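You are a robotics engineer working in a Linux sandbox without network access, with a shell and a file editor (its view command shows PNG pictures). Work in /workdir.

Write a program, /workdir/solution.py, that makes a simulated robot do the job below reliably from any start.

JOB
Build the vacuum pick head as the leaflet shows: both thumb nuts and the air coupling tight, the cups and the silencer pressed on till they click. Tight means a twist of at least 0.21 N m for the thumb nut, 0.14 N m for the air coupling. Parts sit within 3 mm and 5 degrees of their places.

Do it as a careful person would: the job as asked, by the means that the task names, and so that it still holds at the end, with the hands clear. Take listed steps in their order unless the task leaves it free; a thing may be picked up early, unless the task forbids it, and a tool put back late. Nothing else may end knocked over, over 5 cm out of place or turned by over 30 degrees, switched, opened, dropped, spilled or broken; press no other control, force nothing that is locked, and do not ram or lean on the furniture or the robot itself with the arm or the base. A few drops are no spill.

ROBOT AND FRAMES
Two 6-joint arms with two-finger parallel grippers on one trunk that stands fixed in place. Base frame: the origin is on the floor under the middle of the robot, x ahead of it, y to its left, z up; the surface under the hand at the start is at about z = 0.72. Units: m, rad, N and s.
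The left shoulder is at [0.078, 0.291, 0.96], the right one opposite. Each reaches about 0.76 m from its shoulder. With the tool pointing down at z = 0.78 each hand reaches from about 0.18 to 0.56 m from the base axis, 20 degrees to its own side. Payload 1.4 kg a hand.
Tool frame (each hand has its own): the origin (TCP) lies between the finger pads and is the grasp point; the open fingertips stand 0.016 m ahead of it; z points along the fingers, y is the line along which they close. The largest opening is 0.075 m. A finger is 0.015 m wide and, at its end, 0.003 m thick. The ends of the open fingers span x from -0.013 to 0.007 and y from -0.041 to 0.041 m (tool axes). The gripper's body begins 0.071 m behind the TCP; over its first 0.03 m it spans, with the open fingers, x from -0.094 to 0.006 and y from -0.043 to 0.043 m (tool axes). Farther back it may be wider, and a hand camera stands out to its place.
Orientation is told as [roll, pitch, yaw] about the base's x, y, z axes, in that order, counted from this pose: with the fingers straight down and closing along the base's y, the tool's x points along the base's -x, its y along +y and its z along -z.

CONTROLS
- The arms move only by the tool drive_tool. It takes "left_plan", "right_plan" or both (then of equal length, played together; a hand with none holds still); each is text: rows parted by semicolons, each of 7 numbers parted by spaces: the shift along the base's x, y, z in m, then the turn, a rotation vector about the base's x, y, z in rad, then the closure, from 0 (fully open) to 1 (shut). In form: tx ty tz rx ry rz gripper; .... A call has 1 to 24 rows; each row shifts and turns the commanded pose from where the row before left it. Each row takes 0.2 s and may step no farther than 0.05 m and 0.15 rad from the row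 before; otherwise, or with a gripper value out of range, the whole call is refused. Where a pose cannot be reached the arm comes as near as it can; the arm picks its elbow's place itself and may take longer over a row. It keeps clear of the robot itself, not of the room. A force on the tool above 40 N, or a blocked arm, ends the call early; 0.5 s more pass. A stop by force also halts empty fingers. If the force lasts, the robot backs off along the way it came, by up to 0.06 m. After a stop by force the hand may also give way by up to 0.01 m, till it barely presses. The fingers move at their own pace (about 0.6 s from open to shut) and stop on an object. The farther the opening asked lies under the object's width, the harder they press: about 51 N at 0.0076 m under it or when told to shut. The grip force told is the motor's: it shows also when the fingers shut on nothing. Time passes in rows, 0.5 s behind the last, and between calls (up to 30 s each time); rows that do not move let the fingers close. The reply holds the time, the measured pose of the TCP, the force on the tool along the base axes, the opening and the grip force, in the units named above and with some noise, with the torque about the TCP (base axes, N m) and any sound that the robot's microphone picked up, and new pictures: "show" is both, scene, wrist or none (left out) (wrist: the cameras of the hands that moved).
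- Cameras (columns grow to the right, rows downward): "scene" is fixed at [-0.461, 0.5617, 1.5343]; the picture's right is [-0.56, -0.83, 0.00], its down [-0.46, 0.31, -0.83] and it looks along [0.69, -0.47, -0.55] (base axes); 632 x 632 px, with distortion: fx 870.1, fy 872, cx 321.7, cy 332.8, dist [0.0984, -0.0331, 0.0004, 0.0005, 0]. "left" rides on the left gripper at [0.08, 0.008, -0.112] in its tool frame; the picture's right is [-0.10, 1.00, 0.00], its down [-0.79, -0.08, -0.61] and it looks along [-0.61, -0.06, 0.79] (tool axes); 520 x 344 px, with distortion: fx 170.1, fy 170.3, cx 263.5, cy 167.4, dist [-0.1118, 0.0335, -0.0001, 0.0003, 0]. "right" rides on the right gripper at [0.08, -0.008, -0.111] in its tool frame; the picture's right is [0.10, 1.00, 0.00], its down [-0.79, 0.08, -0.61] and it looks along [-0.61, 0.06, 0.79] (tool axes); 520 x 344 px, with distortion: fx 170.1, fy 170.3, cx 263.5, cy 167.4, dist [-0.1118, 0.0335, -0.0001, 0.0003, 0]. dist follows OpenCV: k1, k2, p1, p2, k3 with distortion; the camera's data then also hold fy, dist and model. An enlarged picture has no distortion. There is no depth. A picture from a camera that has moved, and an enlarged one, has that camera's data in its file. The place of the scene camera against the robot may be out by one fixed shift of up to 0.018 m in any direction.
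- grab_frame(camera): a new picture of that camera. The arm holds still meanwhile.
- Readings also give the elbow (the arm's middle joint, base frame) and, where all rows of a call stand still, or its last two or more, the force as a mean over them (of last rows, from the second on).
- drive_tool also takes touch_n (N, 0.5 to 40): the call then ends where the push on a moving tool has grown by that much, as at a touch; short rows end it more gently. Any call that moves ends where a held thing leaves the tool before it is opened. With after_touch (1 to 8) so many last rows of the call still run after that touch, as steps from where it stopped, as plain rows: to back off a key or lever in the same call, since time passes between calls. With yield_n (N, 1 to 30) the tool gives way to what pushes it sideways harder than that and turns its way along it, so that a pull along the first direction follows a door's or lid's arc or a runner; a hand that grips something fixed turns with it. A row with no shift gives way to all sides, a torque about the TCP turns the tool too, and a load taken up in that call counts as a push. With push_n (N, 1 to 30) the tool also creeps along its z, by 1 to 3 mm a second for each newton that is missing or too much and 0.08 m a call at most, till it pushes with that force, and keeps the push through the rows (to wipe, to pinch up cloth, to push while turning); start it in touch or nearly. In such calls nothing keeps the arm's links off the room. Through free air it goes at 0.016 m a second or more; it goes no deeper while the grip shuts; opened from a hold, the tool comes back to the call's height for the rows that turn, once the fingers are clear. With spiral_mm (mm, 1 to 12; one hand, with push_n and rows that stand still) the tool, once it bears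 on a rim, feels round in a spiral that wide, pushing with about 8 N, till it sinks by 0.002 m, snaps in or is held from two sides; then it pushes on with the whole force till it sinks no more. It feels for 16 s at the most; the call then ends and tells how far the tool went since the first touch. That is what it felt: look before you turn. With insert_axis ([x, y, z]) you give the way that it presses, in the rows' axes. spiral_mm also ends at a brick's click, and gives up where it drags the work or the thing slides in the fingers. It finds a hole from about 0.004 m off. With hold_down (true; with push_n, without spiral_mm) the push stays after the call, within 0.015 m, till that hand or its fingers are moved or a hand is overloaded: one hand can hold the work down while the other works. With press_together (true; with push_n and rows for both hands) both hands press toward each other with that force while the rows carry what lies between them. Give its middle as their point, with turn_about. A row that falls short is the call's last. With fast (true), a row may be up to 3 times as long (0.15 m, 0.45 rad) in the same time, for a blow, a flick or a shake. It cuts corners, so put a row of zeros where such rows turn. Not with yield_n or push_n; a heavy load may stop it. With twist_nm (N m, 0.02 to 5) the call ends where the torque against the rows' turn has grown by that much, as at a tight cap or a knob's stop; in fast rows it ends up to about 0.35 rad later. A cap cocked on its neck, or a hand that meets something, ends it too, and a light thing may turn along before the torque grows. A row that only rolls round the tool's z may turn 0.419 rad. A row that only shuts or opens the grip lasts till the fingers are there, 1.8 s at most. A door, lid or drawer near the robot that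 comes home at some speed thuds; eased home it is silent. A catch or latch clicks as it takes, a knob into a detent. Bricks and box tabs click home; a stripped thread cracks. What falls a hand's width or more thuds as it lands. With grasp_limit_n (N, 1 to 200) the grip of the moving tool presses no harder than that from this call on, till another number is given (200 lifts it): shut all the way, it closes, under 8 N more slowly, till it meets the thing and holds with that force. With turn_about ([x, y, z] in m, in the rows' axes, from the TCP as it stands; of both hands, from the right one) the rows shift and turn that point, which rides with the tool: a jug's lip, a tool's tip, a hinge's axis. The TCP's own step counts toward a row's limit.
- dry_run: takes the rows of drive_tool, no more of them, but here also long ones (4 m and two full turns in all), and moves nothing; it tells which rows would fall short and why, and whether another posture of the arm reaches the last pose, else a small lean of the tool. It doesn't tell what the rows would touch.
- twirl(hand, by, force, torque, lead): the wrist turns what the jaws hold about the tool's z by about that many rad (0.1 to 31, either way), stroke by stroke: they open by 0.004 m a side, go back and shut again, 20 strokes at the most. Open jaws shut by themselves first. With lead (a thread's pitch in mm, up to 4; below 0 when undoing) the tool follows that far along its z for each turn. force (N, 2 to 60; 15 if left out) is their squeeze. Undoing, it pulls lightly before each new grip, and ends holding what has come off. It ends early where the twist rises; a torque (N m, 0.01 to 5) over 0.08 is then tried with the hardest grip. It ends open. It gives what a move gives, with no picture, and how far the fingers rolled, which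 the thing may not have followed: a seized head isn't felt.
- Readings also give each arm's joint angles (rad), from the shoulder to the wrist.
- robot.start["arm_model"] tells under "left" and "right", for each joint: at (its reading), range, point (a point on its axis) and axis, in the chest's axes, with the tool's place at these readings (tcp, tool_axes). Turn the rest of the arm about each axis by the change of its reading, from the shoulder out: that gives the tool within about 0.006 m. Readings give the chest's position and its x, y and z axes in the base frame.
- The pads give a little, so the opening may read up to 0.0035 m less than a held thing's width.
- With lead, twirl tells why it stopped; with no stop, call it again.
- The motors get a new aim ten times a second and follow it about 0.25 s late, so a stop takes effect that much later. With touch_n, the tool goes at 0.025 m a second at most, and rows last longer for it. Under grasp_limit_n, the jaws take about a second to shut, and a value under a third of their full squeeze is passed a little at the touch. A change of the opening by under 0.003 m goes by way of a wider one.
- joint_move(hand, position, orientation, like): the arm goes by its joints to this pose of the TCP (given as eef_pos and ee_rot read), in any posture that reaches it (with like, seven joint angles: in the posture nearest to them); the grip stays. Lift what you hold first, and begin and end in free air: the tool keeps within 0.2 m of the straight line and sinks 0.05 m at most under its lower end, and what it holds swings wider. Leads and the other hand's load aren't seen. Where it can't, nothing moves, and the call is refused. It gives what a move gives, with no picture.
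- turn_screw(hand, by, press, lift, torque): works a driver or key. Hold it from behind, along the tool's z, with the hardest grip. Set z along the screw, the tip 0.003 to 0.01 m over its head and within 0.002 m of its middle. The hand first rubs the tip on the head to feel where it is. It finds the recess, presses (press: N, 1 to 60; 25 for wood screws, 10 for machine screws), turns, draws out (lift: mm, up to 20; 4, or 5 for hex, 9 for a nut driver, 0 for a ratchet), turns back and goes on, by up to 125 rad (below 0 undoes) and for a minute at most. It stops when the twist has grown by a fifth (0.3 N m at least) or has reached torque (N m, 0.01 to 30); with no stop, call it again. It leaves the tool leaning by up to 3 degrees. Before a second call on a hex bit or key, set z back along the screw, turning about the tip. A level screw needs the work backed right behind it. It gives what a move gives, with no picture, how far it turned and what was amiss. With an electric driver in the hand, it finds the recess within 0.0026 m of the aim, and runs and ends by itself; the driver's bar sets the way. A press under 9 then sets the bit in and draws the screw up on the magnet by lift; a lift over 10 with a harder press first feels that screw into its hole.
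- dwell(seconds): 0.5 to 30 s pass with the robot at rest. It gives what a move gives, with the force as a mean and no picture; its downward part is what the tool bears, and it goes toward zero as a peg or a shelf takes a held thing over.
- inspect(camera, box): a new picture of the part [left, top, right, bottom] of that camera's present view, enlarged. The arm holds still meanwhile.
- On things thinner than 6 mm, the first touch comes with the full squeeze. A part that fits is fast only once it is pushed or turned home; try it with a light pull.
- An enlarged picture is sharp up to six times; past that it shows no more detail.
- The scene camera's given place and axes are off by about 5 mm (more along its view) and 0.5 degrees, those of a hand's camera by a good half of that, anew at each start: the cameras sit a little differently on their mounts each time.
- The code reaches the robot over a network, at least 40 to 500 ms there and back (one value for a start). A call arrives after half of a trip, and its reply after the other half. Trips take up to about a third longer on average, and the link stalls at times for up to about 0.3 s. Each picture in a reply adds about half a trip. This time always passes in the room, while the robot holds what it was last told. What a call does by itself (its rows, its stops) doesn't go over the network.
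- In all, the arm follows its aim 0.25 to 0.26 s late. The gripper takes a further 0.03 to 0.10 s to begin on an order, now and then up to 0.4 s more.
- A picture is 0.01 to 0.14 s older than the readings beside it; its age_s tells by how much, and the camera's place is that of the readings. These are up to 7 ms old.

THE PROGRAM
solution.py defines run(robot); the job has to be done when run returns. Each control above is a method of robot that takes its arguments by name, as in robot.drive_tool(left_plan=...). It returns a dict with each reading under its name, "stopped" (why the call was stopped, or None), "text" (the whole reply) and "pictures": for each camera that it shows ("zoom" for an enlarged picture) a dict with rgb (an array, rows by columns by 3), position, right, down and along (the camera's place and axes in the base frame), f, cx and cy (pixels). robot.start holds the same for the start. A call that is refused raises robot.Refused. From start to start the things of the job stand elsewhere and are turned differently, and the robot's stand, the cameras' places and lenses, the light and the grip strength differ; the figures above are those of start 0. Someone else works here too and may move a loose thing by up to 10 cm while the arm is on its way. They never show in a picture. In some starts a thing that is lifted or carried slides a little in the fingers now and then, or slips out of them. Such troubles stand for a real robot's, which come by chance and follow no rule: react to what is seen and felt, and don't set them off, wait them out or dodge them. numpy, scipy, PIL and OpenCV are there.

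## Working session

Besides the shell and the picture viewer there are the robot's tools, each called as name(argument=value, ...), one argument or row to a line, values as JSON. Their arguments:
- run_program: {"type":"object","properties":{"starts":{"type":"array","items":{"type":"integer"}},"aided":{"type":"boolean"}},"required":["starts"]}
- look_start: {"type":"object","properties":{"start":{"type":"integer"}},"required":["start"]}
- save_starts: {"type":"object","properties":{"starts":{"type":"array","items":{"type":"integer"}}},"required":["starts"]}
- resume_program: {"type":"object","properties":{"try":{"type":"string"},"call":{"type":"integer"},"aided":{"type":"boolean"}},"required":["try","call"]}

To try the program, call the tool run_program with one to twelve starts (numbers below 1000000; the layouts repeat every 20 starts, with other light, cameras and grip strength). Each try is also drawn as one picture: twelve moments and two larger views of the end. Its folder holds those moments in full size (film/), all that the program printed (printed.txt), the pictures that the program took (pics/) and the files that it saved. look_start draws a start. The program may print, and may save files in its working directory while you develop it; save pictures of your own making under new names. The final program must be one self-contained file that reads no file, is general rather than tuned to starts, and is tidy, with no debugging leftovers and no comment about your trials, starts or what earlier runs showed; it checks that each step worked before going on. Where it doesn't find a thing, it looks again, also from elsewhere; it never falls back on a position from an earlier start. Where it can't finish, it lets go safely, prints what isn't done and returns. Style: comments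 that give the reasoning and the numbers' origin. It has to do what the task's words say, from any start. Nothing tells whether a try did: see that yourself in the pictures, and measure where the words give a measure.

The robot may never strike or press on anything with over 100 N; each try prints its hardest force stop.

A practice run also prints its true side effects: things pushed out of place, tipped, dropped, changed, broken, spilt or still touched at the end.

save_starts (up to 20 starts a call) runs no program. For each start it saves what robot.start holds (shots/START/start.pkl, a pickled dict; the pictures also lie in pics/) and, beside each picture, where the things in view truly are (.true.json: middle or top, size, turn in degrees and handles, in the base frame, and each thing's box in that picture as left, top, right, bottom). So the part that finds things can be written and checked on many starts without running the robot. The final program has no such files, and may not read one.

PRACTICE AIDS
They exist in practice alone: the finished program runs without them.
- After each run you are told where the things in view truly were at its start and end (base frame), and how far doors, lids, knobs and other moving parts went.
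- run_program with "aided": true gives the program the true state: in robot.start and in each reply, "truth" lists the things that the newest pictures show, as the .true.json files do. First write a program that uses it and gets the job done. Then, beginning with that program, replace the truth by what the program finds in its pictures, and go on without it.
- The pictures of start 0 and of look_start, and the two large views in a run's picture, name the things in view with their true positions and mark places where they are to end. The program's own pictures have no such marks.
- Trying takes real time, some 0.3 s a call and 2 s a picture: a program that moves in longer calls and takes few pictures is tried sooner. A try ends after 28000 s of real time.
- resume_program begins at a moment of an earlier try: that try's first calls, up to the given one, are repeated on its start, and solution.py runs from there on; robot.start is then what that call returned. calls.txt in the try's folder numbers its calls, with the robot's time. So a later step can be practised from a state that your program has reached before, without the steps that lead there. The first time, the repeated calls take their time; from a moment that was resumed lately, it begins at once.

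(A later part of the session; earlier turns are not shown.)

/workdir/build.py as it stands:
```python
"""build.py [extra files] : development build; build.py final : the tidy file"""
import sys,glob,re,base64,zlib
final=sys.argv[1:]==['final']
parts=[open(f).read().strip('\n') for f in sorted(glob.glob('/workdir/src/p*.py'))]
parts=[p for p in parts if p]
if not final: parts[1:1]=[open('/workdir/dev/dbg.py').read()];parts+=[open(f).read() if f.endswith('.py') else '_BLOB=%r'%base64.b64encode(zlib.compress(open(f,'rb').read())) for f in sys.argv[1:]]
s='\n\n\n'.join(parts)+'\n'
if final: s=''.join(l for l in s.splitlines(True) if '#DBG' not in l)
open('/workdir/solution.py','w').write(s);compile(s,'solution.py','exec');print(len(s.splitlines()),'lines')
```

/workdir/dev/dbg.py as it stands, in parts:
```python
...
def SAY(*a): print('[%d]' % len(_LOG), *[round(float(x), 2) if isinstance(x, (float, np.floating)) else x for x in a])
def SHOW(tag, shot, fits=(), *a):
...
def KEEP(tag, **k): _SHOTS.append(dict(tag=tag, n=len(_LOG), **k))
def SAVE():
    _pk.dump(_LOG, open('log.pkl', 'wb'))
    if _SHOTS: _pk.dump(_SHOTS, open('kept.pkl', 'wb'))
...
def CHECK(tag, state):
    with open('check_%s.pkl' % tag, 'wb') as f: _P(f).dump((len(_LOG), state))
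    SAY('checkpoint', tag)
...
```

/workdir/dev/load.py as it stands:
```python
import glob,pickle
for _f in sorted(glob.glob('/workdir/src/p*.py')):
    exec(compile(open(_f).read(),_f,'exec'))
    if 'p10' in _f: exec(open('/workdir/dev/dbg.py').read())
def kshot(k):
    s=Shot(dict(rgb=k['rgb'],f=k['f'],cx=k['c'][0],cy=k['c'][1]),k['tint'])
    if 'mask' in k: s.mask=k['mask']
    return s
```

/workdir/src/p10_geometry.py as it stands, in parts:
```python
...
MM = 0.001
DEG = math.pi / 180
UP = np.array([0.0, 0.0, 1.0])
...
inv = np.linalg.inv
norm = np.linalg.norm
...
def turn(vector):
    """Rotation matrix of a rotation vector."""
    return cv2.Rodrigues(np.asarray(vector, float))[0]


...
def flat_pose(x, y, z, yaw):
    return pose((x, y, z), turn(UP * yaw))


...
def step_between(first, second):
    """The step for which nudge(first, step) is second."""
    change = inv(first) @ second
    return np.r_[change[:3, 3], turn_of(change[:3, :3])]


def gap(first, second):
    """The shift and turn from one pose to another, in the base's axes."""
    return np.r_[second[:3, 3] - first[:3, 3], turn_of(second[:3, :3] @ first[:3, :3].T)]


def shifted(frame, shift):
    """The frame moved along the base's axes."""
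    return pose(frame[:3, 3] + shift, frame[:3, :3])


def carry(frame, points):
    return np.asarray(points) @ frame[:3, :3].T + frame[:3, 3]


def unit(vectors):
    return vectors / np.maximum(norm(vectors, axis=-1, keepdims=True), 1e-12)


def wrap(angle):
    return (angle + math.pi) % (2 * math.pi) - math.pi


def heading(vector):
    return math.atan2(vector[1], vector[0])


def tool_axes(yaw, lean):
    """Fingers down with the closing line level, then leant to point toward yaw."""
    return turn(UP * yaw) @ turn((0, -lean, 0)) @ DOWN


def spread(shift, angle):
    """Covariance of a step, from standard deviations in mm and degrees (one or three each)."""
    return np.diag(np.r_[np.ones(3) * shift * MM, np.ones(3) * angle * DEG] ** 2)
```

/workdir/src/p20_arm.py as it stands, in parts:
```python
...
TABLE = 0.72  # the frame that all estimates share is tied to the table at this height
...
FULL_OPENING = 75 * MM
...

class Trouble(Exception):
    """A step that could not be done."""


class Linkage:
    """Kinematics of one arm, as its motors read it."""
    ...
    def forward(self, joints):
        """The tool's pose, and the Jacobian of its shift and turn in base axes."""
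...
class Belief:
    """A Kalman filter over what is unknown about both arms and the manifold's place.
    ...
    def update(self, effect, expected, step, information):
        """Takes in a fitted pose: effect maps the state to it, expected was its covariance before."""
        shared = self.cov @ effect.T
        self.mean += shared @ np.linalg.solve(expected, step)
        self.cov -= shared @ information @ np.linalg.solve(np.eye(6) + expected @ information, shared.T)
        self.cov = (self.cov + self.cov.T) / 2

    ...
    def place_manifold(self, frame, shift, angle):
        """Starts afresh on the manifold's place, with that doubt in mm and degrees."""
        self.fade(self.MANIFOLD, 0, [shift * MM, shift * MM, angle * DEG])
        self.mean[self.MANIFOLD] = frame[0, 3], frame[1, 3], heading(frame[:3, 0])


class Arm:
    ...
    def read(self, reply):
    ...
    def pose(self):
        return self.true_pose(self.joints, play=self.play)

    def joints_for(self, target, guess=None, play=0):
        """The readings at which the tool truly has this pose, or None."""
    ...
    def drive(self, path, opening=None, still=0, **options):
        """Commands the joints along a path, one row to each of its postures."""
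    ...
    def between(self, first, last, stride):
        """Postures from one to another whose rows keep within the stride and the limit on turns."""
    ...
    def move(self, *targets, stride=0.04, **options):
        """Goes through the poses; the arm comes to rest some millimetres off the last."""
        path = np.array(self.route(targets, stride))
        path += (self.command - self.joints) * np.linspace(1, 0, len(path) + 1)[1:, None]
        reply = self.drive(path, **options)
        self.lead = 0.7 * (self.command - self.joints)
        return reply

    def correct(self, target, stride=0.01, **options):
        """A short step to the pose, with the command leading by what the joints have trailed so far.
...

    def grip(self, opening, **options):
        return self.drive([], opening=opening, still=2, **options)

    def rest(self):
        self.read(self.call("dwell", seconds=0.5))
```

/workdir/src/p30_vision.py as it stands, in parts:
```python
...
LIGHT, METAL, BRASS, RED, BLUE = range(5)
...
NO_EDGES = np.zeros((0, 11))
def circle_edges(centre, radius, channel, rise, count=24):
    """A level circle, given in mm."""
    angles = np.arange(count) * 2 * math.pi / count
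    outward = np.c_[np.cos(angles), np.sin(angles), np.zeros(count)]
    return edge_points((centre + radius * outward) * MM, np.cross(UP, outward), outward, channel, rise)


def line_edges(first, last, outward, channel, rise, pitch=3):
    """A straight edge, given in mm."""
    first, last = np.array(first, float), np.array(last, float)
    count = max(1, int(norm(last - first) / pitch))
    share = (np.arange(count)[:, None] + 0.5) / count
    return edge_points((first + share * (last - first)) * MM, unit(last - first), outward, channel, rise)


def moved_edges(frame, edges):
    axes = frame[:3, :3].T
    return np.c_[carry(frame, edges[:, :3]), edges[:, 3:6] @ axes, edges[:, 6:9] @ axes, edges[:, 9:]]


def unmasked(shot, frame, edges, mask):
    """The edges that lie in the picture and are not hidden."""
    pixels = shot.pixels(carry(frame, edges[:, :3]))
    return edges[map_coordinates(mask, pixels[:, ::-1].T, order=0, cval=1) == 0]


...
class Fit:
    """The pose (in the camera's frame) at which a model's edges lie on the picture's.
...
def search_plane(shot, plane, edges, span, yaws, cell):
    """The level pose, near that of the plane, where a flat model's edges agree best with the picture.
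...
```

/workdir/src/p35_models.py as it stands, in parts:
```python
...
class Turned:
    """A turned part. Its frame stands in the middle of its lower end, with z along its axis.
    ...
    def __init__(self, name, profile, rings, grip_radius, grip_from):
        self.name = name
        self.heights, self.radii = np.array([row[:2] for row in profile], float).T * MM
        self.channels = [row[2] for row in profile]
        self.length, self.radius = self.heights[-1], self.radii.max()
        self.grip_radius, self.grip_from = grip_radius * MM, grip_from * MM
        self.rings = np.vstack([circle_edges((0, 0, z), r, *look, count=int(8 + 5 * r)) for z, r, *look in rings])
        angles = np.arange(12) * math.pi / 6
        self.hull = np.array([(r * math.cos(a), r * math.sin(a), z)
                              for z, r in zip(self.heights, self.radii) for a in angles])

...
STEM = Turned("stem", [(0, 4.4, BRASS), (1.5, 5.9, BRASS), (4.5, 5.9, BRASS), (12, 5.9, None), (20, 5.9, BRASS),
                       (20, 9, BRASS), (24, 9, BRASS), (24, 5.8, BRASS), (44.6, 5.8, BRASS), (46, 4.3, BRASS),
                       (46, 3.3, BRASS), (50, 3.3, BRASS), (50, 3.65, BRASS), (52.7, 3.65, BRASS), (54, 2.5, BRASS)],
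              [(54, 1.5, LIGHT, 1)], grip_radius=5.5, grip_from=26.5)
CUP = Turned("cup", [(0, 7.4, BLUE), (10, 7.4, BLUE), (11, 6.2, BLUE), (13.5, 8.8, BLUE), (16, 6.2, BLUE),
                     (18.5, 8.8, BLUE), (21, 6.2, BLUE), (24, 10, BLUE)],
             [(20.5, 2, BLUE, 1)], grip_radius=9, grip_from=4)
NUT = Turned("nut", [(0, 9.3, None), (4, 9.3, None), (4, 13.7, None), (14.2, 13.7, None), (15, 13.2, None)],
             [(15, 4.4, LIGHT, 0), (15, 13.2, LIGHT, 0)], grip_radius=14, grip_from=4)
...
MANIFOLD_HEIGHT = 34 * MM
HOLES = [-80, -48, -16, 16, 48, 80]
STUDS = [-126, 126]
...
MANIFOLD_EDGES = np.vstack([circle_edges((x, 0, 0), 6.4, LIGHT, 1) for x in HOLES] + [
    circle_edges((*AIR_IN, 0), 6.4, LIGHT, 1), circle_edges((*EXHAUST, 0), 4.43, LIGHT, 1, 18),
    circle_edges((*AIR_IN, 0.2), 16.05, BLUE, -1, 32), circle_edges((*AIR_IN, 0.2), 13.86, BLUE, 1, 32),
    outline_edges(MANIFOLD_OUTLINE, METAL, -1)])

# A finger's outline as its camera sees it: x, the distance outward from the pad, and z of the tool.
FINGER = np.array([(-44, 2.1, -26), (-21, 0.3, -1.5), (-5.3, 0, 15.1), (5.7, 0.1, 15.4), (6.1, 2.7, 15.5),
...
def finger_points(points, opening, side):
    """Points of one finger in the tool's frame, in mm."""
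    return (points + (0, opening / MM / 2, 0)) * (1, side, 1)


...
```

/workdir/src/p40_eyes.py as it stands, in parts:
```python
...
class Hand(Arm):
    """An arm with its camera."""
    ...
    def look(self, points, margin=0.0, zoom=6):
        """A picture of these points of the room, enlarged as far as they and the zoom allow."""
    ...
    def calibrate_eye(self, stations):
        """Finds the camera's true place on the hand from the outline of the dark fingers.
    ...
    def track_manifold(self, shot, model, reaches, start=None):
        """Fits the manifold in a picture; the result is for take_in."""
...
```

resume_program(
  try="012_start0",
  call=49,
  aided=true,
)

```text
start 0: the program ran to its end; ended at 186 s after 52 calls; force stops 0; side effects: stem is still touched; picture: runs/013_start0/film.png
truly, at the start (base frame, m): vacuum manifold middle [0.42, -0.013, 0.749], turned -92.0 degrees; brass stem middle [0.325, 0.308, 0.759], turned -103.0 degrees; brass stem middle [0.314, 0.259, 0.759], turned -103.0 degrees; brass stem middle [0.392, 0.293, 0.759], turned 161.0 degrees; brass stem middle [0.362, 0.248, 0.759], turned -103.0 degrees; brass stem middle [0.433, 0.273, 0.759], turned 150.0 degrees; brass stem middle [0.411, 0.236, 0.759], turned -103.0 degrees; keeper plate middle [0.294, -0.051, 0.74], turned -95.0 degrees; suction cup middle [0.377, -0.239, 0.744], turned -90.0 degrees; suction cup middle [0.377, -0.289, 0.744], turned -90.0 degrees; suction cup middle [0.427, -0.239, 0.744], turned -90.0 degrees; suction cup middle [0.427, -0.289, 0.744], turned -90.0 degrees; suction cup middle [0.477, -0.239, 0.744], turned -90.0 degrees; suction cup middle [0.47, -0.28, 0.744], turned -123.0 degrees; thumb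 nut middle [0.527, -0.239, 0.739], turned -90.0 degrees; thumb nut middle [0.527, -0.289, 0.739], turned -90.0 degrees
truly, at the end (base frame, m): vacuum manifold middle [0.42, -0.013, 0.749], turned -92.0 degrees; brass stem middle [0.325, 0.308, 0.759], turned -103.0 degrees; brass stem middle [0.446, 0.035, 0.792], turned -138.0 degrees; brass stem middle [0.392, 0.293, 0.759], turned 161.0 degrees; brass stem middle [0.362, 0.248, 0.759], turned -103.0 degrees; brass stem middle [0.433, 0.273, 0.759], turned 150.0 degrees; brass stem middle [0.411, 0.236, 0.759], turned -103.0 degrees; keeper plate middle [0.294, -0.051, 0.74], turned -95.0 degrees; suction cup middle [0.377, -0.239, 0.744], turned -90.0 degrees; suction cup middle [0.377, -0.289, 0.744], turned -90.0 degrees; suction cup middle [0.427, -0.239, 0.744], turned -90.0 degrees; suction cup middle [0.427, -0.289, 0.744], turned -90.0 degrees; suction cup middle [0.477, -0.239, 0.744], turned -90.0 degrees; suction cup middle [0.47, -0.28, 0.744], turned -123.0 degrees; thumb nut middle [0.527, -0.239, 0.739], turned -90.0 degrees; thumb nut middle [0.527, -0.289, 0.739], turned -90.0 degrees
oth 226/0.93 54/0.95 [ 0.21 -0.21 -0.38 -2.01  2.85 -0.54] [ 0.16  0.02 -0.11  0.21 -0.08]
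[70] touch [-0.42 -1.19 -5.45] [ 2.9 -2.  -1.9]
   [71] left stopped=None the left tool went since the first touch: [0.0, -0.0002, 0.0]
[71] spiral [ -0.04  -2.35 -21.98] F [-0.4   0.53  9.24] 107.7 [[0.447, 0.034, 0.761]]
[72] still [ -0.14  -2.35 -22.17] F [ 2.07 -0.62 10.79]
[73] out [ -0.4   -2.49 -21.52] F [-1.7  2.   4.3] [ -0.1   -0.1  -19.3    0.24   3.6    4.96]
[74] out [ -1.55  -1.79 -17.38] F [-0.3  0.6 -1.2] [ -1.1    0.4  -35.1    4.48   9.16   6.97]
[77] both 222/0.91 47/0.82 [ 0.24 -0.29  0.06 -2.62  1.85 -1.37] [-0.12  0.07 -0.09  0.11  0.32]
[79] touch [-0.38  2.76 -1.03] [ 5.6 -4.1 -0.3]
   [80] left stopped=None the left tool went since the first touch: [-0.0002, -0.0001, 0.0]
[80] spiral [ 0.02  2.11 -2.79] F [-0.76  0.63  9.55] 135.8 [[0.446, 0.037, 0.781]]
[81] still [ 0.13  2.02 -2.7 ] F [-2.83  1.99  9.92]
[82] out [-0.05  2.12 -1.68] F [-4.2  2.9  3.4] [ -0.1    0.3  -19.    -0.59  -0.8    3.  ]
[83] out [-1.59  3.14  2.28] F [-1.1  1.1 -1.2] [ -1.2    1.   -34.9    8.3   11.27   4.  ]
[86] both 225/0.93 53/0.93 [ 0.2  -0.17 -0.41 -1.85  2.48 -0.53] [ 0.03 -0.05 -0.07 -0.08  0.06]
[88] touch [ 0.54 -1.24 -4.14] [11.6 -7.1 -2.2]
   [89] left stopped=None the left tool went since the first touch: [-0.0013, 0.0002, 0.0003]
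[89] spiral [  0.51  -1.55 -22.63] F [0.28 0.58 9.22] 165.3 [[0.447, 0.034, 0.761]]
[90] still [  0.22  -2.27 -22.34] F [ 2.85 -1.2  12.01]
[91] out [  0.04  -2.33 -21.24] F [ 4.6 -2.5  5. ] [ -0.2   -0.1  -18.9   -1.61   1.18  -2.09]
[92] out [ -1.2   -1.34 -20.28] F [ 2.6 -2.4 -0.3] [ -1.     1.2  -37.9    0.54   5.8   -2.13]
[95] both 234/0.96 57/0.97 [ 0.88 -0.51 -0.57 -3.41 -0.11 -2.39] [-0.06  0.01 -0.09  0.05  0.22]
[97] touch [-0.33 -0.25  0.42] [-0.1 -1.2  0.8]
   [98] left stopped=stopped in row 2 (left hand): it sank and bears again, or is held from two sides; the commanded pose is now the measured one the left tool went since the first touch: [0.0011, -0.0003, -0.0191] | stopped in row 2 (left hand): it sank and bears again, or is held from two sides; the commanded pose is now the measured one
[98] spiral [ -0.09  -1.   -20.08] F [ 2.8  -1.99  6.39] 181.1 [[0.447, 0.034, 0.762]]
[99] still [  0.16  -1.19 -20.5 ] F [ 1.87 -1.03  0.32]
[100] out [ -0.09  -0.76 -10.87] F [-0.2  0.4 -1.3] [  0.2    0.8  -10.3    2.99   4.01  -1.  ]
[101] out [-1.31 -0.05 10.07] F [ 0.5  0.8 -2.2] [-1.    1.5  -9.3   4.78  6.42 -0.  ]
```

```bash
cd /workdir; cat > /tmp/m.py <<'E'
exec(open('/workdir/dev/load.py').read())
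K=Linkage(pickle.load(open(f'shots/0/start.pkl','rb')),'left');D=[]
for r in('010','012'):
    L=[l for l in pickle.load(open(f'runs/{r}_start0/log.pkl','rb')) if l['side']=='left']
    for a,b in zip(L,L[1:]):
        if a['name']=='inspect' or 'left_mean force' not in a['reply']: continue
        r=a['reply'];J=K.forward(b['q'])[1]
        D.append(np.r_[b['cmd']-b['q'],-J.T@np.r_[r['left_mean force'],r['left_moment']],r['left_mean force']])
D=np.array(D)
for j in range(6):
    p=np.polyfit(D[:,j],D[:,6+j],1);print(j+1,p,np.std(D[:,6+j]-np.polyval(p,D[:,j])),np.ptp(D[:,j]))
k=D[:,-1]>8;print(np.c_[D[k,:6]*1e3,D[k,6:]])
E
python3 /tmp/m.py
```

```text
1 [21.01  0.  ] 0.11053752363137914 0.00891532096575023
2 [136.08   0.1 ] 1.3178080656823987 0.06285610469501457
3 [106.52  -0.19] 0.8689453261147324 0.06955596523490659
4 [-22.25  -0.24] 0.6015904122366375 0.09489407783040016
5 [0.04 0.  ] 0.047659392221780804 0.016497505609216923
6 [4.6  0.01] 0.044066838074220266 0.015722422904438677
[[ -0.24  44.02  27.46 -66.49  -3.11  -2.19   0.12   4.77   2.7    0.12  -0.01  -0.01   2.12  -1.56   9.97]
 [ -0.98  52.43  33.56 -81.04  -3.13  -0.93   0.14   5.84   3.28   0.09   0.03  -0.04   2.53  -1.91  12.31]
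 [ -0.31  24.35  37.35 -57.23  -0.87  -3.79   0.06   5.51   4.3    1.74  -0.     0.01   7.8   -5.22   9.09]
 [ -0.61  45.62  41.59 -80.73  -0.78  -4.09   0.16   7.29   5.09   1.52  -0.01   0.02   7.75  -4.9   13.13]
 [ -0.62  23.3   32.79 -52.55  -0.55  -3.7    0.04   5.78   4.66   2.14   0.05  -0.02   9.21  -6.24   9.03]
 [ -1.26  46.    33.65 -73.11  -0.43  -3.34  -0.23   6.94   4.95   1.68   0.06  -0.04   7.57  -5.79  12.07]
 [ -1.16  15.76  40.07 -57.12  -2.09  -1.27   0.11   5.38   4.16   1.7   -0.04  -0.03   7.19  -4.71   8.78]
 [ -1.78  33.14  52.4  -84.82  -2.    -1.89  -0.21   6.76   4.9    1.61   0.08   0.02   7.78  -5.74  11.94]
 [ -0.43  19.34  36.81 -57.15   1.32   0.33  -0.29   5.46   4.6    2.17   0.1    0.01   8.7   -6.52   8.35]
 [ -0.62  39.55  42.81 -81.36   1.42   0.14  -0.08   6.78   4.79   1.49  -0.02   0.01   7.09  -4.92  12.08]]
```

```bash
cd /workdir && python3 - <<'E'
p='/workdir/src/p35_models.py';s=open(p).read()
s=s.replace('''# A finger's outline''','''STUD = Turned("stud", [(0, 8, None), (4, 8, None), (4, 4, None), (24, 4, None)], [], grip_radius=4, grip_from=8)


class Keeper:
    """The red plate. Its frame lies in the middle of its lower face, x along it."""

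    name = "keeper"
    size = np.array([282, 30, 8])
    length, radius = 8 * MM, 15 * MM  # its height and half its width
    grip_radius, grip_from = 15 * MM, 0.0
    hull = np.array([(x, y, z) for x in (-141, 141) for y in (-15, 15) for z in (0, 8)]) * MM
    holes = np.vstack([circle_edges((x, 0, 8), 6.9 if x in HOLES else 4.9, RED, 1, 20) for x in HOLES + STUDS])

    def edges(self, eye):
        """The holes and the outline, which runs along the foot of those sides that face the eye."""
        corners = np.array([(141, 15, 0), (-141, 15, 0), (-141, -15, 0), (141, -15, 0)], float)
        rows = [self.holes]
        for a, b in zip(corners, np.roll(corners, -1, axis=0)):
            outward = np.cross(unit(b - a), UP)
            height = UP * (0 if (eye - a * MM) @ outward > 0 else 8)
            rows.append(line_edges(a + height, b + height, outward, RED, -1))
        return np.vstack(rows)


KEEPER = Keeper()

# A finger's outline''')
s=s.replace("self.rings = np.vstack([circle_edges((0, 0, z), r, *look, count=int(8 + 5 * r)) for z, r, *look in rings])",
"self.rings = np.vstack([NO_EDGES] + [circle_edges((0, 0, z), r, *look, count=int(8 + 5 * r))\n                                             for z, r, *look in rings])")
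s+='''

def hand_points(opening):
    """Points over the fingers, the gripper's body and the camera, in the tool's frame."""
    finger = []
    for z in np.r_[np.arange(15.5, -20, -3), np.arange(-24, -72, -8)]:
        thick = np.interp(-z, [-15.5, -0.4, 12, 38, 70], [3, 5.5, 7.8, 18.8, 36])
        far = np.interp(-z, [-15.5, 1.5, 70], [-5.3, -21, -90])
        for x in np.linspace(6, far, 6):
            finger += [(x, 0, z), (x, thick * np.interp(-x, [10, 60], [1, 0.6]), z)]
    fingers = [finger_points(np.array(finger), opening, side) for side in (-1, 1)]
    body = [(x, y, -71) for x in np.linspace(-94, 6, 6) for y in np.linspace(-50, 50, 6)]
    camera = [(x, y, z) for x in (55, 85, 115) for y in (-32, 0, 32) for z in (-145, -120, -95)]
    return np.vstack(fingers + [body, camera]) * MM
'''
open(p,'w').write(s)
p='/workdir/src/p20_arm.py';s=open(p).read()
s=s.replace('''class Trouble''','''STIFFNESS = np.array([80, 80, 80, 10, 10, 10])  # N m per rad that a command leads its joint


class Trouble''').replace("its end\n\n\nSTIFF","its end\nSTIFF")
s=s.replace('''    def grip(self''','''    def effort(self, force, point, torque=(0, 0, 0)):
        """The lead of the joints' commands with which the hand puts that force on a point."""
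        frame, jacobian = self.linkage.forward(self.joints)
        return jacobian.T @ np.r_[force, torque + np.cross(point - self.pose[:3, 3], force)] / STIFFNESS

    def relax(self, **options):
        """Takes the command back to where the arm is, so that it no longer presses."""
        self.lead = np.zeros(6)
        return self.drive(self.between(self.command, self.joints, 0.025), **options)

    def grip(self''')
open(p,'w').write(s)
E
cat > src/p45_bench.py <<'E'
# ---------------------------------------------------------------- what stands where

TRAY_TOP = TABLE + 12 * MM
PAD = np.array([-1, 0, 7]) * MM  # the spot between the fingers, near their tips, that takes a part's axis
TIPS = np.array([(-5.3, 0, 15.3), (6, 0, 15.5)]) * MM


class Thing:
    """A part with its frame: in the room if loose, on the manifold if fitted, on the tool if held."""

    def __init__(self, shape, frame):
        self.shape, self.frame = shape, frame


def block(frame, length, width, rounding, top):
    """An obstacle that rises from the table: a rectangle with rounded rim, by its half sizes."""
    return frame[0, 3], frame[1, 3], heading(frame[:3, 0]), length, width, rounding, top


def blocks_of(shape, frame):
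    if shape is KEEPER:
        return [block(frame, 141 * MM, 15 * MM, 0, frame[2, 3] + KEEPER.length)]
    if frame[2, 2] > 0.9:
        return [block(frame, 0, 0, radius, frame[2, 3] + height) for height, radius in zip(shape.heights, shape.radii)
                if radius > shape.radii[shape.heights > height].max(initial=0)]
    middle = carry(frame, UP * shape.length / 2)
    return [block(flat_pose(*middle, heading(frame[:3, 2])), max(shape.length / 2 - shape.radius / 2, 0), 0,
                  shape.radius, carry(frame, shape.hull)[:, 2].max())]


def clearance(points, blocks):
    """The least distance of the points from the obstacles and the table."""
    x, y, yaw, length, width, rounding, top = np.array(blocks).T[..., None]
    dx, dy = points[:, 0] - x, points[:, 1] - y
    along = np.abs(dx * np.cos(yaw) + dy * np.sin(yaw)) - length
    across = np.abs(dy * np.cos(yaw) - dx * np.sin(yaw)) - width
    beside = np.hypot(np.maximum(along, 0), np.maximum(across, 0)) + np.minimum(np.maximum(along, across), 0) - rounding
    return min(np.maximum(beside, points[:, 2] - top).min(), points[:, 2].min() - TABLE)


def grip_pose(shape, foot, yaw, lean):
    """The tool's pose for holding an upright part with the fingertips at its grip_from."""
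    axes = tool_axes(yaw, lean)
    dip = -((TIPS - PAD) @ axes[2]).min()
    return pose(foot + UP * (shape.grip_from + dip) - axes @ PAD, axes)


def holding_pose(held, foot, yaw, lean):
    """The tool's pose, near that yaw and lean, that sets the held part upright on a point."""
    axes = tool_axes(yaw, lean)
    axis = axes @ held[:3, 2]
    across = np.cross(axis, UP)
    axes = turn(unit(across) * math.atan2(norm(across), axis[2])) @ axes
    return pose(foot - axes @ held[:3, 3], axes)


class Bench:
    """The things of the job, as far as they have been seen."""

    def __init__(self, belief):
        self.belief = belief
        self.loose = []
        self.fitted = [Thing(STUD, pose((x * MM, 0, 0))) for x in STUDS]
        self.fixtures = []  # obstacles that are no parts

    def blocks(self, without=None):
        manifold = self.belief.manifold
        top = manifold[2, 3]
        found = self.fixtures + [block(manifold, 142 * MM, 20 * MM, 0, top),
                                 block(manifold @ pose((0, -46 * MM, 0)), 54 * MM, 26 * MM, 0, top)]
        for things, frame in ((self.loose, np.eye(4)), (self.fitted, manifold)):
            found += [one for thing in things if thing is not without for one in blocks_of(thing.shape, frame @ thing.frame)]
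        return found

    def stance(self, hand, pose_at, lean, opening, without=None, yaws=None):
        """The best yaw for the tool at that lean, as (cost, yaw); the cost is infinite if there is none."""
        blocks, points = self.blocks(without), hand_points(opening)
        bearing = heading(pose_at(0, lean)[:3, 3] - hand.linkage.foot)
        best = math.inf, None
        for yaw in bearing + np.arange(-100, 101, 10) * DEG if yaws is None else yaws:
            target = pose_at(yaw, lean)
            room = clearance(carry(target, points), blocks)
            cost = 0.3 * abs(wrap(yaw - bearing)) + 2 * max(0, 1 - room / (5 * MM)) ** 2
            if room < -1 * MM or cost > best[0]:
                continue
            joints = hand.joints_for(target)
            above = None if joints is None else hand.joints_for(shifted(target, 0.06 * UP), joints)
            if above is None:
                continue
            slack = min(hand.linkage.slack(joints), hand.linkage.slack(above))
            if slack > 0.03:
                best = min(best, (cost + 4 * max(0, 0.15 - slack), yaw), key=lambda pair: pair[0])
        return best

    def assembly_edges(self, shot, frame, mask, without=None):
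        """The edges of the manifold and the fitted parts that show if it lies at this frame.

        Also gives the mask of all that stands on the manifold.
        """
        eye = inv(frame)[:3, 3]
        covers = []
        for thing in self.fitted:
            covers.append(np.zeros_like(mask))
            points = carry(thing.frame, thing.shape.hull)
            points[:, 2] = np.maximum(points[:, 2], 0)
            shot.cover(covers[-1], carry(frame, points))
        standing = sum(cover for cover, thing in zip(covers, self.fitted) if thing.shape is not KEEPER)
        floor = max([0] + [thing.frame[2, 3] + KEEPER.length for thing in self.fitted if thing.shape is KEEPER])
        rows = [unmasked(shot, frame, MANIFOLD_EDGES, mask + sum(covers))]
        for cover, thing in zip(covers, self.fitted):
            if thing is without or thing.shape is STUD:
                continue
            edges = moved_edges(thing.frame, thing.shape.edges(carry(inv(thing.frame), eye)))
            if thing.shape is KEEPER:
                rows.append(unmasked(shot, frame, edges, mask + standing)[::2])
            else:
                rows.append(unmasked(shot, frame, edges[edges[:, 2] > floor + MM], mask + standing - cover))
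        return np.vstack(rows), standing
E
cat > dev/common.py <<'E'
VERBOSE=[0]
def truth(robot_or_list, name):
    L = robot_or_list if isinstance(robot_or_list, list) else robot_or_list.start['truth']
    return [t for t in L if name in t['name']]
def T_(name, near=None, r=.05):
    return [t['centre'] + [t['yaw'], t['tilt']] for t in _TRUTH[0] or [] if name in t['name'] and (near is None or norm(np.array(t['centre'][:2]) - near[:2]) < r)]
def bearing(hand, p): return heading(np.asarray(p)[:2] - hand.linkage.foot[:2])
def view_pose(p, yaw, lean, height=0.10, back=0.02):
    R = tool_axes(yaw, lean); return pose(p - R @ (back, 0, height), R)
def park(hand): hand.move(shifted(hand.pose, UP * max(0.001, .88 - hand.pose[2, 3])), pose((0.22, 0.40 * hand.sign, 0.95), tool_axes(0, 0)))
def see_manifold(W, hand, span=0., zoom=4):
    M = hand.belief.manifold
    shot = hand.look(carry(M, np.array([(-142,20,0),(142,20,0),(-54,-72,0),(54,-72,0)])*MM), 0.01 + span, zoom)
    start = None
    if span:
        sc, start = search_plane(shot, inv(hand.camera) @ M, MANIFOLD_EDGES, span, np.arange(-9, 10, 3) * DEG, 0.0015)
    E = W.assembly_edges(shot, inv(hand.camera) @ M if start is None else start, shot.mask)[0]
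    fit = hand.track_manifold(shot, lambda f: E, (8, 5, 3, 2, 2), start)
    if fit.share < .9 or VERBOSE[0]: SHOW('man', shot, [fit], fit.evidence[2] * 1e3)
    if fit.share > .5: hand.belief.update(*fit.evidence)
    return fit
def setup(robot):
    B = Belief(); L, R = Hand(robot, 'left', B), Hand(robot, 'right', B); W = Bench(B)
    for h in (L, R): park(h)
    for k, h in enumerate((R, L)):
        h.calibrate_eye([pose((0.27, 0.30 * h.sign, 0.97), tool_axes(-0.2 * h.sign, 0)), pose((0.33, 0.22 * h.sign, 0.98), tool_axes(-0.5 * h.sign, .1)),pose((0.39, 0.12 * h.sign, 0.99), tool_axes(-0.2 * h.sign, 20 * DEG))])
        h.grip(FULL_OPENING)
        if k == 0:
            P = flat_pose(.5, 0, TABLE + MANIFOLD_HEIGHT, 0)
            shot = h.look(carry(P, [(-.16,-.25,0),(-.16,.25,0),(.18,-.25,0),(.18,.25,0)]))
            sc, F = search_plane(shot, inv(h.camera) @ P, MANIFOLD_EDGES, 0.17, np.arange(0, 360, 5) * DEG, 0.0025)
            B.place_manifold(h.camera @ F, 50, 10); SAY('search', sc, B.mean[30:])
        see_manifold(W, h, .04); see_manifold(W, h)
        for dx, yaw, lean, ht in ((-.07, 0, 15, .12), (-.07, 50, 10, .10), (0, -45, 25, .10), (.05, 10, 35, .10)):
            M = B.manifold; p = M[:3, 3] + M[:3, 0] * np.sign(M[1, 0]) * -h.sign * dx
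            for extra in (0, 10, 20, 30):
                T = view_pose(p, bearing(h, p) + yaw * DEG * h.sign, (lean + extra) * DEG, ht); q = h.joints_for(T)
                if q is not None and h.linkage.slack(q) > .05: break
            else: continue
            h.move(T); h.rest(); see_manifold(W, h, .015)
        park(h)
    m = truth(robot, 'manifold')[0]; Mt = flat_pose(*m['centre'][:2], .754, m['yaw'] * DEG) @ pose((0, .026, 0))
    W.off = B.manifold @ inv(Mt); SAY('manifold', B.mean[30:] * (1e3, 1e3, 1 / DEG), Mt[:3, 3] * 1e3, m['yaw'])
    for nm, sh, z in (('stem', STEM, .732), ('cup', CUP, .732), ('nut', NUT, .732), ('keeper', KEEPER, .736)):
        W.loose += [Thing(sh, W.off @ flat_pose(*t['centre'][:2], z, t['yaw'] * DEG)) for t in truth(robot, nm)]
    return W, L, R
def part_model(shot, shape, mask=None):
    return lambda f: unmasked(shot, f, shape.edges(inv(f)[:3, 3]), shot.mask if mask is None else mask)
U6 = np.r_[[1e3] * 3, [1 / DEG] * 3]
def see_part(hand, shape, frame, cov, reaches=(12, 8, 5, 3, 2, 2), tag='part', zoom=6):
    shot = hand.look(carry(frame, shape.hull), 0.008, zoom)
    g = inv(hand.camera) @ frame
    fit = Fit(shot, g, cov, part_model(shot, shape), reaches)
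    SHOW(tag + '_' + shape.name, shot, [fit], step_between(g, fit.frame) * U6)
    KEEP(tag, shape=shape.name, rgb=shot.rgb, f=shot.focal, c=shot.centre, mask=shot.mask, tint=hand.tint, frame=fit.frame, guess=g, camera=hand.camera)
    return hand.camera @ fit.frame, fit
def travel(hand, *targets, **k):
    a, b = hand.pose, targets[0]; z = max(.87, b[2, 3])
    hand.move(*([shifted(a, UP * (z - a[2, 3]))] if a[2, 3] < z - .01 else []), *([shifted(b, UP * (z - b[2, 3]))] if b[2, 3] < z - .005 else []), *targets, **k)
def pick(W, hand, thing, yaw, lean):
    shape = thing.shape; F = thing.frame; foot = F[:3, 3]; lift = shape.length - shape.grip_from + .014
    G = grip_pose(shape, foot, yaw, lean)
    travel(hand, shifted(G, UP * lift), opening=2 * shape.grip_radius + .014); hand.rest()
    if shape is KEEPER:
        F, fit = see_part(hand, shape, F, spread((4, 4, .8), (.3, .3, 2)), (16, 12, 8, 5, 3, 2, 2)); yaw = yaw + wrap(2 * (heading(F[:3, 0]) - yaw)) / 2
    else: F, fit = see_part(hand, shape, F, spread((4, 4, .6), (.4, .4, .1)), (24, 16, 12, 8, 5, 3, 2, 2), zoom=5)
    G = grip_pose(shape, F[:3, 3], yaw, lean)
    hand.correct(shifted(G, UP * (lift - .009))); hand.correct(shifted(G, UP * .006), stride=.012); hand.correct(G, stride=.004); e = gap(hand.pose, G) * 1e3
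    r = hand.grip(0); SAY('gripped', e[:3], hand.opening * 1e3, gap(hand.pose, G)[:3] * 1e3)
    H = inv(hand.pose) @ F; H[1, 3] = 0
    hand.correct(shifted(hand.pose, UP * .025), stride=.008)
    hand.move(shifted(hand.pose, UP * .045)); hand.rest()
    F, fit = see_part(hand, shape, hand.pose @ H, spread((.7, .7, .4), 1.5), tag='held')
    W.loose.remove(thing); hand.held = Thing(shape, inv(hand.pose) @ F)
def see_both(W, hand, tag='both', margin=.05):
    shape, H = hand.held.shape, hand.held.frame; F = hand.pose @ H; M = hand.belief.manifold
    shot = hand.look(F[:3, 3], margin if shape is not KEEPER else .13, 4)
    mask = shot.mask.copy(); shot.cover(mask, carry(inv(hand.camera) @ F, shape.hull), 4)
    E, _ = W.assembly_edges(shot, inv(hand.camera) @ M, mask)
    fit = hand.track_manifold(shot, lambda f: E, (8, 5, 3, 2, 2))
    if fit.share > .5: hand.belief.update(*fit.evidence)
    g = inv(hand.eye) @ H
    f2 = Fit(shot, g, spread((.5,.5,.2), .7), part_model(shot, shape), (6, 4, 3, 2, 2))
    SHOW(tag, shot, [fit, f2], fit.evidence[2][:3] * 1e3, (step_between(g, f2.frame) * U6)[:5])
    hand.held.frame = hand.eye @ f2.frame
def where(hand, target): return (carry(inv(hand.belief.manifold), (hand.pose @ hand.held.frame)[:3, 3]) - target) * 1e3
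def plan(W, hand, thing, seat):
    best = (math.inf,); sh = thing.shape; foot = carry(W.belief.manifold, seat)
    for lean in np.arange(0, 41, 8) * DEG:
        if lean * 2 > best[0]: break
        ys = lambda F: [heading(F[:3, 0]), heading(-F[:3, 0])] if sh is KEEPER else None
        a = W.stance(hand, lambda y, l: grip_pose(sh, thing.frame[:3, 3], y, l), lean, 2 * sh.grip_radius + .014, thing, ys(thing.frame))
        b = W.stance(hand, lambda y, l: grip_pose(sh, foot, y, l), lean, 2 * sh.grip_radius + .005, None, ys(W.belief.manifold))
        best = min(best, (a[0] + b[0] + 2 * lean, lean, a[1], b[1]), key=lambda t: t[0])
    SAY('plan', hand.side, sh.name, best[0], np.array(best[1:], float) / DEG)
    return best
def press(hand, force, stride=.008, **k):
    q = hand.joints + hand.effort(-UP * force, (hand.pose @ hand.held.frame)[:3, 3])
    return hand.drive(hand.between(hand.command, q, stride), **k)
def enter(W, hand, entry, yaw, lean, deep=.008, off=(0,0,0)):
    at = lambda z: holding_pose(hand.held.frame, carry(W.belief.manifold, entry + np.array(off) * MM) + UP * z, yaw, lean)
    hand.rest(); see_both(W, hand)
    hand.correct(at(.009)); hand.correct(at(.004), stride=.005); a = where(hand, entry)
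    hand.correct(at(-deep), stride=.003); SAY('enter', a, where(hand, entry), hand.force)
    return at
def release(W, hand, seat):
    sh = hand.held.shape; hand.relax(); hand.grip(2 * sh.grip_radius + .006)
    T = Thing(sh, pose(seat)); W.fitted.append(T); hand.held = None
    hand.move(shifted(hand.pose, UP * (sh.length - sh.grip_from + .015)), stride=.012)
    return T
E
cat > dev/e9.py <<'E'
def run(robot):
    try:
        W, L, R = setup(robot); B = W.belief
        CHECK('setup', (W, L, R))
        for x in HOLES[::-1]:
            t = min([t for t in W.loose if t.shape is STEM], key=lambda t: t.frame[0, 3]); seat = np.array([x, 0, -20]) * MM; entry = seat * (1, 1, 0)
            c, lean, y0, y1 = plan(W, L, t, seat)
            pick(W, L, t, y0, lean)
            travel(L, holding_pose(L.held.frame, carry(B.manifold, entry) + UP * .016, y1, lean))
            for i in range(5):
                at = enter(W, L, entry, y1, lean)
                if where(L, entry)[2] < -3.5: break
                L.move(at(.016), stride=.01)
            L.correct(at(-.024), stride=.005); SAY('in', where(L, seat), L.force)
            press(L, 8, still=2); SAY('pressed', where(L, seat), L.force)
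            release(W, L, seat); SAY(T_('stem', carry(B.manifold, seat), .015))
        CHECK('stems', (W, L, R))
    finally: SAVE()
E
python3 build.py dev/common.py dev/e9.py
```

```text
1065 lines
```

run_program(
  starts=[0],
  aided=true,
)

```text
start 0: the program ran to its end; ended at 323 s after 254 calls; force stops 0; side effects: none; picture: runs/014_start0/film.png
truly, at the start (base frame, m): vacuum manifold middle [0.42, -0.013, 0.749], turned -92.0 degrees; brass stem middle [0.325, 0.308, 0.759], turned -103.0 degrees; brass stem middle [0.314, 0.259, 0.759], turned -103.0 degrees; brass stem middle [0.392, 0.293, 0.759], turned 161.0 degrees; brass stem middle [0.362, 0.248, 0.759], turned -103.0 degrees; brass stem middle [0.433, 0.273, 0.759], turned 150.0 degrees; brass stem middle [0.411, 0.236, 0.759], turned -103.0 degrees; keeper plate middle [0.294, -0.051, 0.74], turned -95.0 degrees; suction cup middle [0.377, -0.239, 0.744], turned -90.0 degrees; suction cup middle [0.377, -0.289, 0.744], turned -90.0 degrees; suction cup middle [0.427, -0.239, 0.744], turned -90.0 degrees; suction cup middle [0.427, -0.289, 0.744], turned -90.0 degrees; suction cup middle [0.477, -0.239, 0.744], turned -90.0 degrees; suction cup middle [0.47, -0.28, 0.744], turned -123.0 degrees; thumb nut middle [0.527, -0.239, 0.739], turned -90.0 degrees; thumb nut middle [0.527, -0.289, 0.739], turned -90.0 degrees
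truly, at the end (base frame, m): vacuum manifold middle [0.42, -0.013, 0.749], turned -92.0 degrees; brass stem middle [0.444, -0.062, 0.761], turned -149.0 degrees; brass stem middle [0.443, -0.093, 0.761], turned -141.0 degrees; brass stem middle [0.418, 0.008, 0.763], turned 67.0 degrees; brass stem middle [0.445, -0.03, 0.761], turned -36.0 degrees; brass stem middle [0.31, 0.108, 0.729], turned 64.0 degrees; brass stem middle [0.448, 0.035, 0.761], turned -78.0 degrees; keeper plate middle [0.294, -0.051, 0.74], turned -95.0 degrees; suction cup middle [0.377, -0.239, 0.744], turned -90.0 degrees; suction cup middle [0.377, -0.289, 0.744], turned -90.0 degrees; suction cup middle [0.427, -0.239, 0.744], turned -90.0 degrees; suction cup middle [0.427, -0.289, 0.744], turned -90.0 degrees; suction cup middle [0.477, -0.239, 0.744], turned -90.0 degrees; suction cup middle [0.47, -0.28, 0.744], turned -123.0 degrees; thumb nut middle [0.527, -0.239, 0.739], turned -90.0 degrees; thumb nut middle [0.527, -0.289, 0.739], turned -90.0 degrees
/0.90 [ 0.03  0.05 -0.02  0.48 -0.51  0.  ]
[152] both 336/0.94 66/1.00 [-1.15  0.93 -0.34] [-0.23 -0.02 -0.04 -0.08  0.27]
[155] enter [-0.42 -0.5   5.75] [ 0.82  0.79 -0.54] [ 3.8 -2.7  4.8]
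[158] both 228/0.87 65/0.98 [ 1.25 -0.59  0.46] [ 0.11  0.06 -0.05  0.04 -0.14]
[161] enter [-0.24  0.84  7.17] [ 1.08  2.66 -0.61] [-3.8  1.2  1. ]
[164] both 253/0.90 65/0.97 [0.28 0.02 0.12] [-0.03 -0.04 -0.04 -0.03 -0.02]
[167] enter [0.68 2.31 8.42] [ 1.94  3.02 -0.35] [ 6.9 -4.6  0.8]
[170] both 249/0.93 65/0.98 [-0.02 -0.06 -0.02] [ 0.01 -0.06 -0.04 -0.06 -0.08]
[173] enter [0.52 0.93 8.15] [ 1.63  2.39 -0.37] [ 1.4 -1.4  1. ]
[176] both 288/0.91 64/0.98 [ 0.31 -0.19 -0.03] [-0.04  0.01 -0.04  0.    0.02]
[179] enter [0.56 1.42 8.87] [ 0.92  1.71 -0.68] [-4.7  3.3  0.7]
[181] in [ 1.57  2.8  18.72] [-0.4  0.2  5.5]
[182] pressed [ 0.74  2.   18.08] [ 0.18 -0.37  7.82]
[185] []
[185] plan left stem 0.26 [ 0.   -9.73 15.99]
[188] part_stem 90/0.75 [-0.32 -1.22 -0.16 -0.15  0.11 -0.  ]
[192] gripped [-0.58 -0.23  0.09] 10.6 [-0.49  0.12  0.1 ]
[196] held_stem 54/0.86 [-0.02  0.19 -0.04 -0.26 -0.13 -0.  ]
[199] both 162/0.66 56/0.92 [-0.89  0.22 -0.95] [-0.03  0.14 -0.04  0.23  0.13]
[202] enter [-0.12  1.31  3.93] [ 0.84 -0.3  -5.13] [ 0.4 -0.3  0.4]
[203] in [ 0.93 -0.02  0.1 ] [ 0.  -0.3  3. ]
[204] pressed [-0.22  0.1  -0.66] [ 6.23 -4.02  9.76]
[207] [[0.448, 0.035, 0.761, -78.0, 0]]
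[207] plan left stem 0.0 [  0.    -3.5  -30.59]
[210] part_stem 93/0.79 [ 0.85  0.42 -0.27 -0.13 -0.28 -0.  ]
[214] gripped [-0.02 -0.54 -0.48] 10.7 [ 0.08 -0.5  -0.58]
[218] held_stem 52/0.83 [ 0.08  0.15 -0.1   0.36 -0.16  0.  ]
[221] both 205/0.62 62/0.98 [-0.6   0.21 -0.86] [-0.1  -0.1  -0.05 -0.25  0.07]
[224] enter [-1.46 -0.93  4.84] [ 0.45  0.26 -1.4 ] [ 8.6 -5.7  0.2]
[227] both 197/0.74 56/0.89 [-0.03 -0.16  0.15] [ 0.11  0.   -0.04 -0.01 -0.13]
[230] enter [0.07 0.36 7.45] [ 0.73  1.53 -0.13] [ 2.3 -1.1  2.7]
[233] both 201/0.73 59/0.94 [ 0.53 -0.34 -0.1 ] [-0.02 -0.01 -0.03 -0.01  0.02]
[236] enter [0.66 2.62 9.53] [ 0.17  1.88 -0.3 ] [ 3.7 -1.6  3.9]
[239] both 179/0.77 54/0.86 [ 0.17 -0.27  0.1 ] [-0.03  0.   -0.04  0.02 -0.05]
[242] enter [0.44 1.99 8.66] [ 0.5   0.67 -3.09] [ 9.4 -4.8 -0.9]
[245] both 203/0.76 54/0.86 [ 0.09 -0.03 -0.11] [ 0.    0.01 -0.03  0.02 -0.01]
[248] enter [0.49 1.41 8.81] [ 0.1   0.55 -1.31] [-1.8  1.6  0.9]
[250] in [ 1.2   3.08 19.33] [ 7.3 -3.2  6.4]
[251] pressed [ 0.81  2.58 18.76] [ 3.43 -2.52  8.13]
[254] []
[254] checkpoint stems
```

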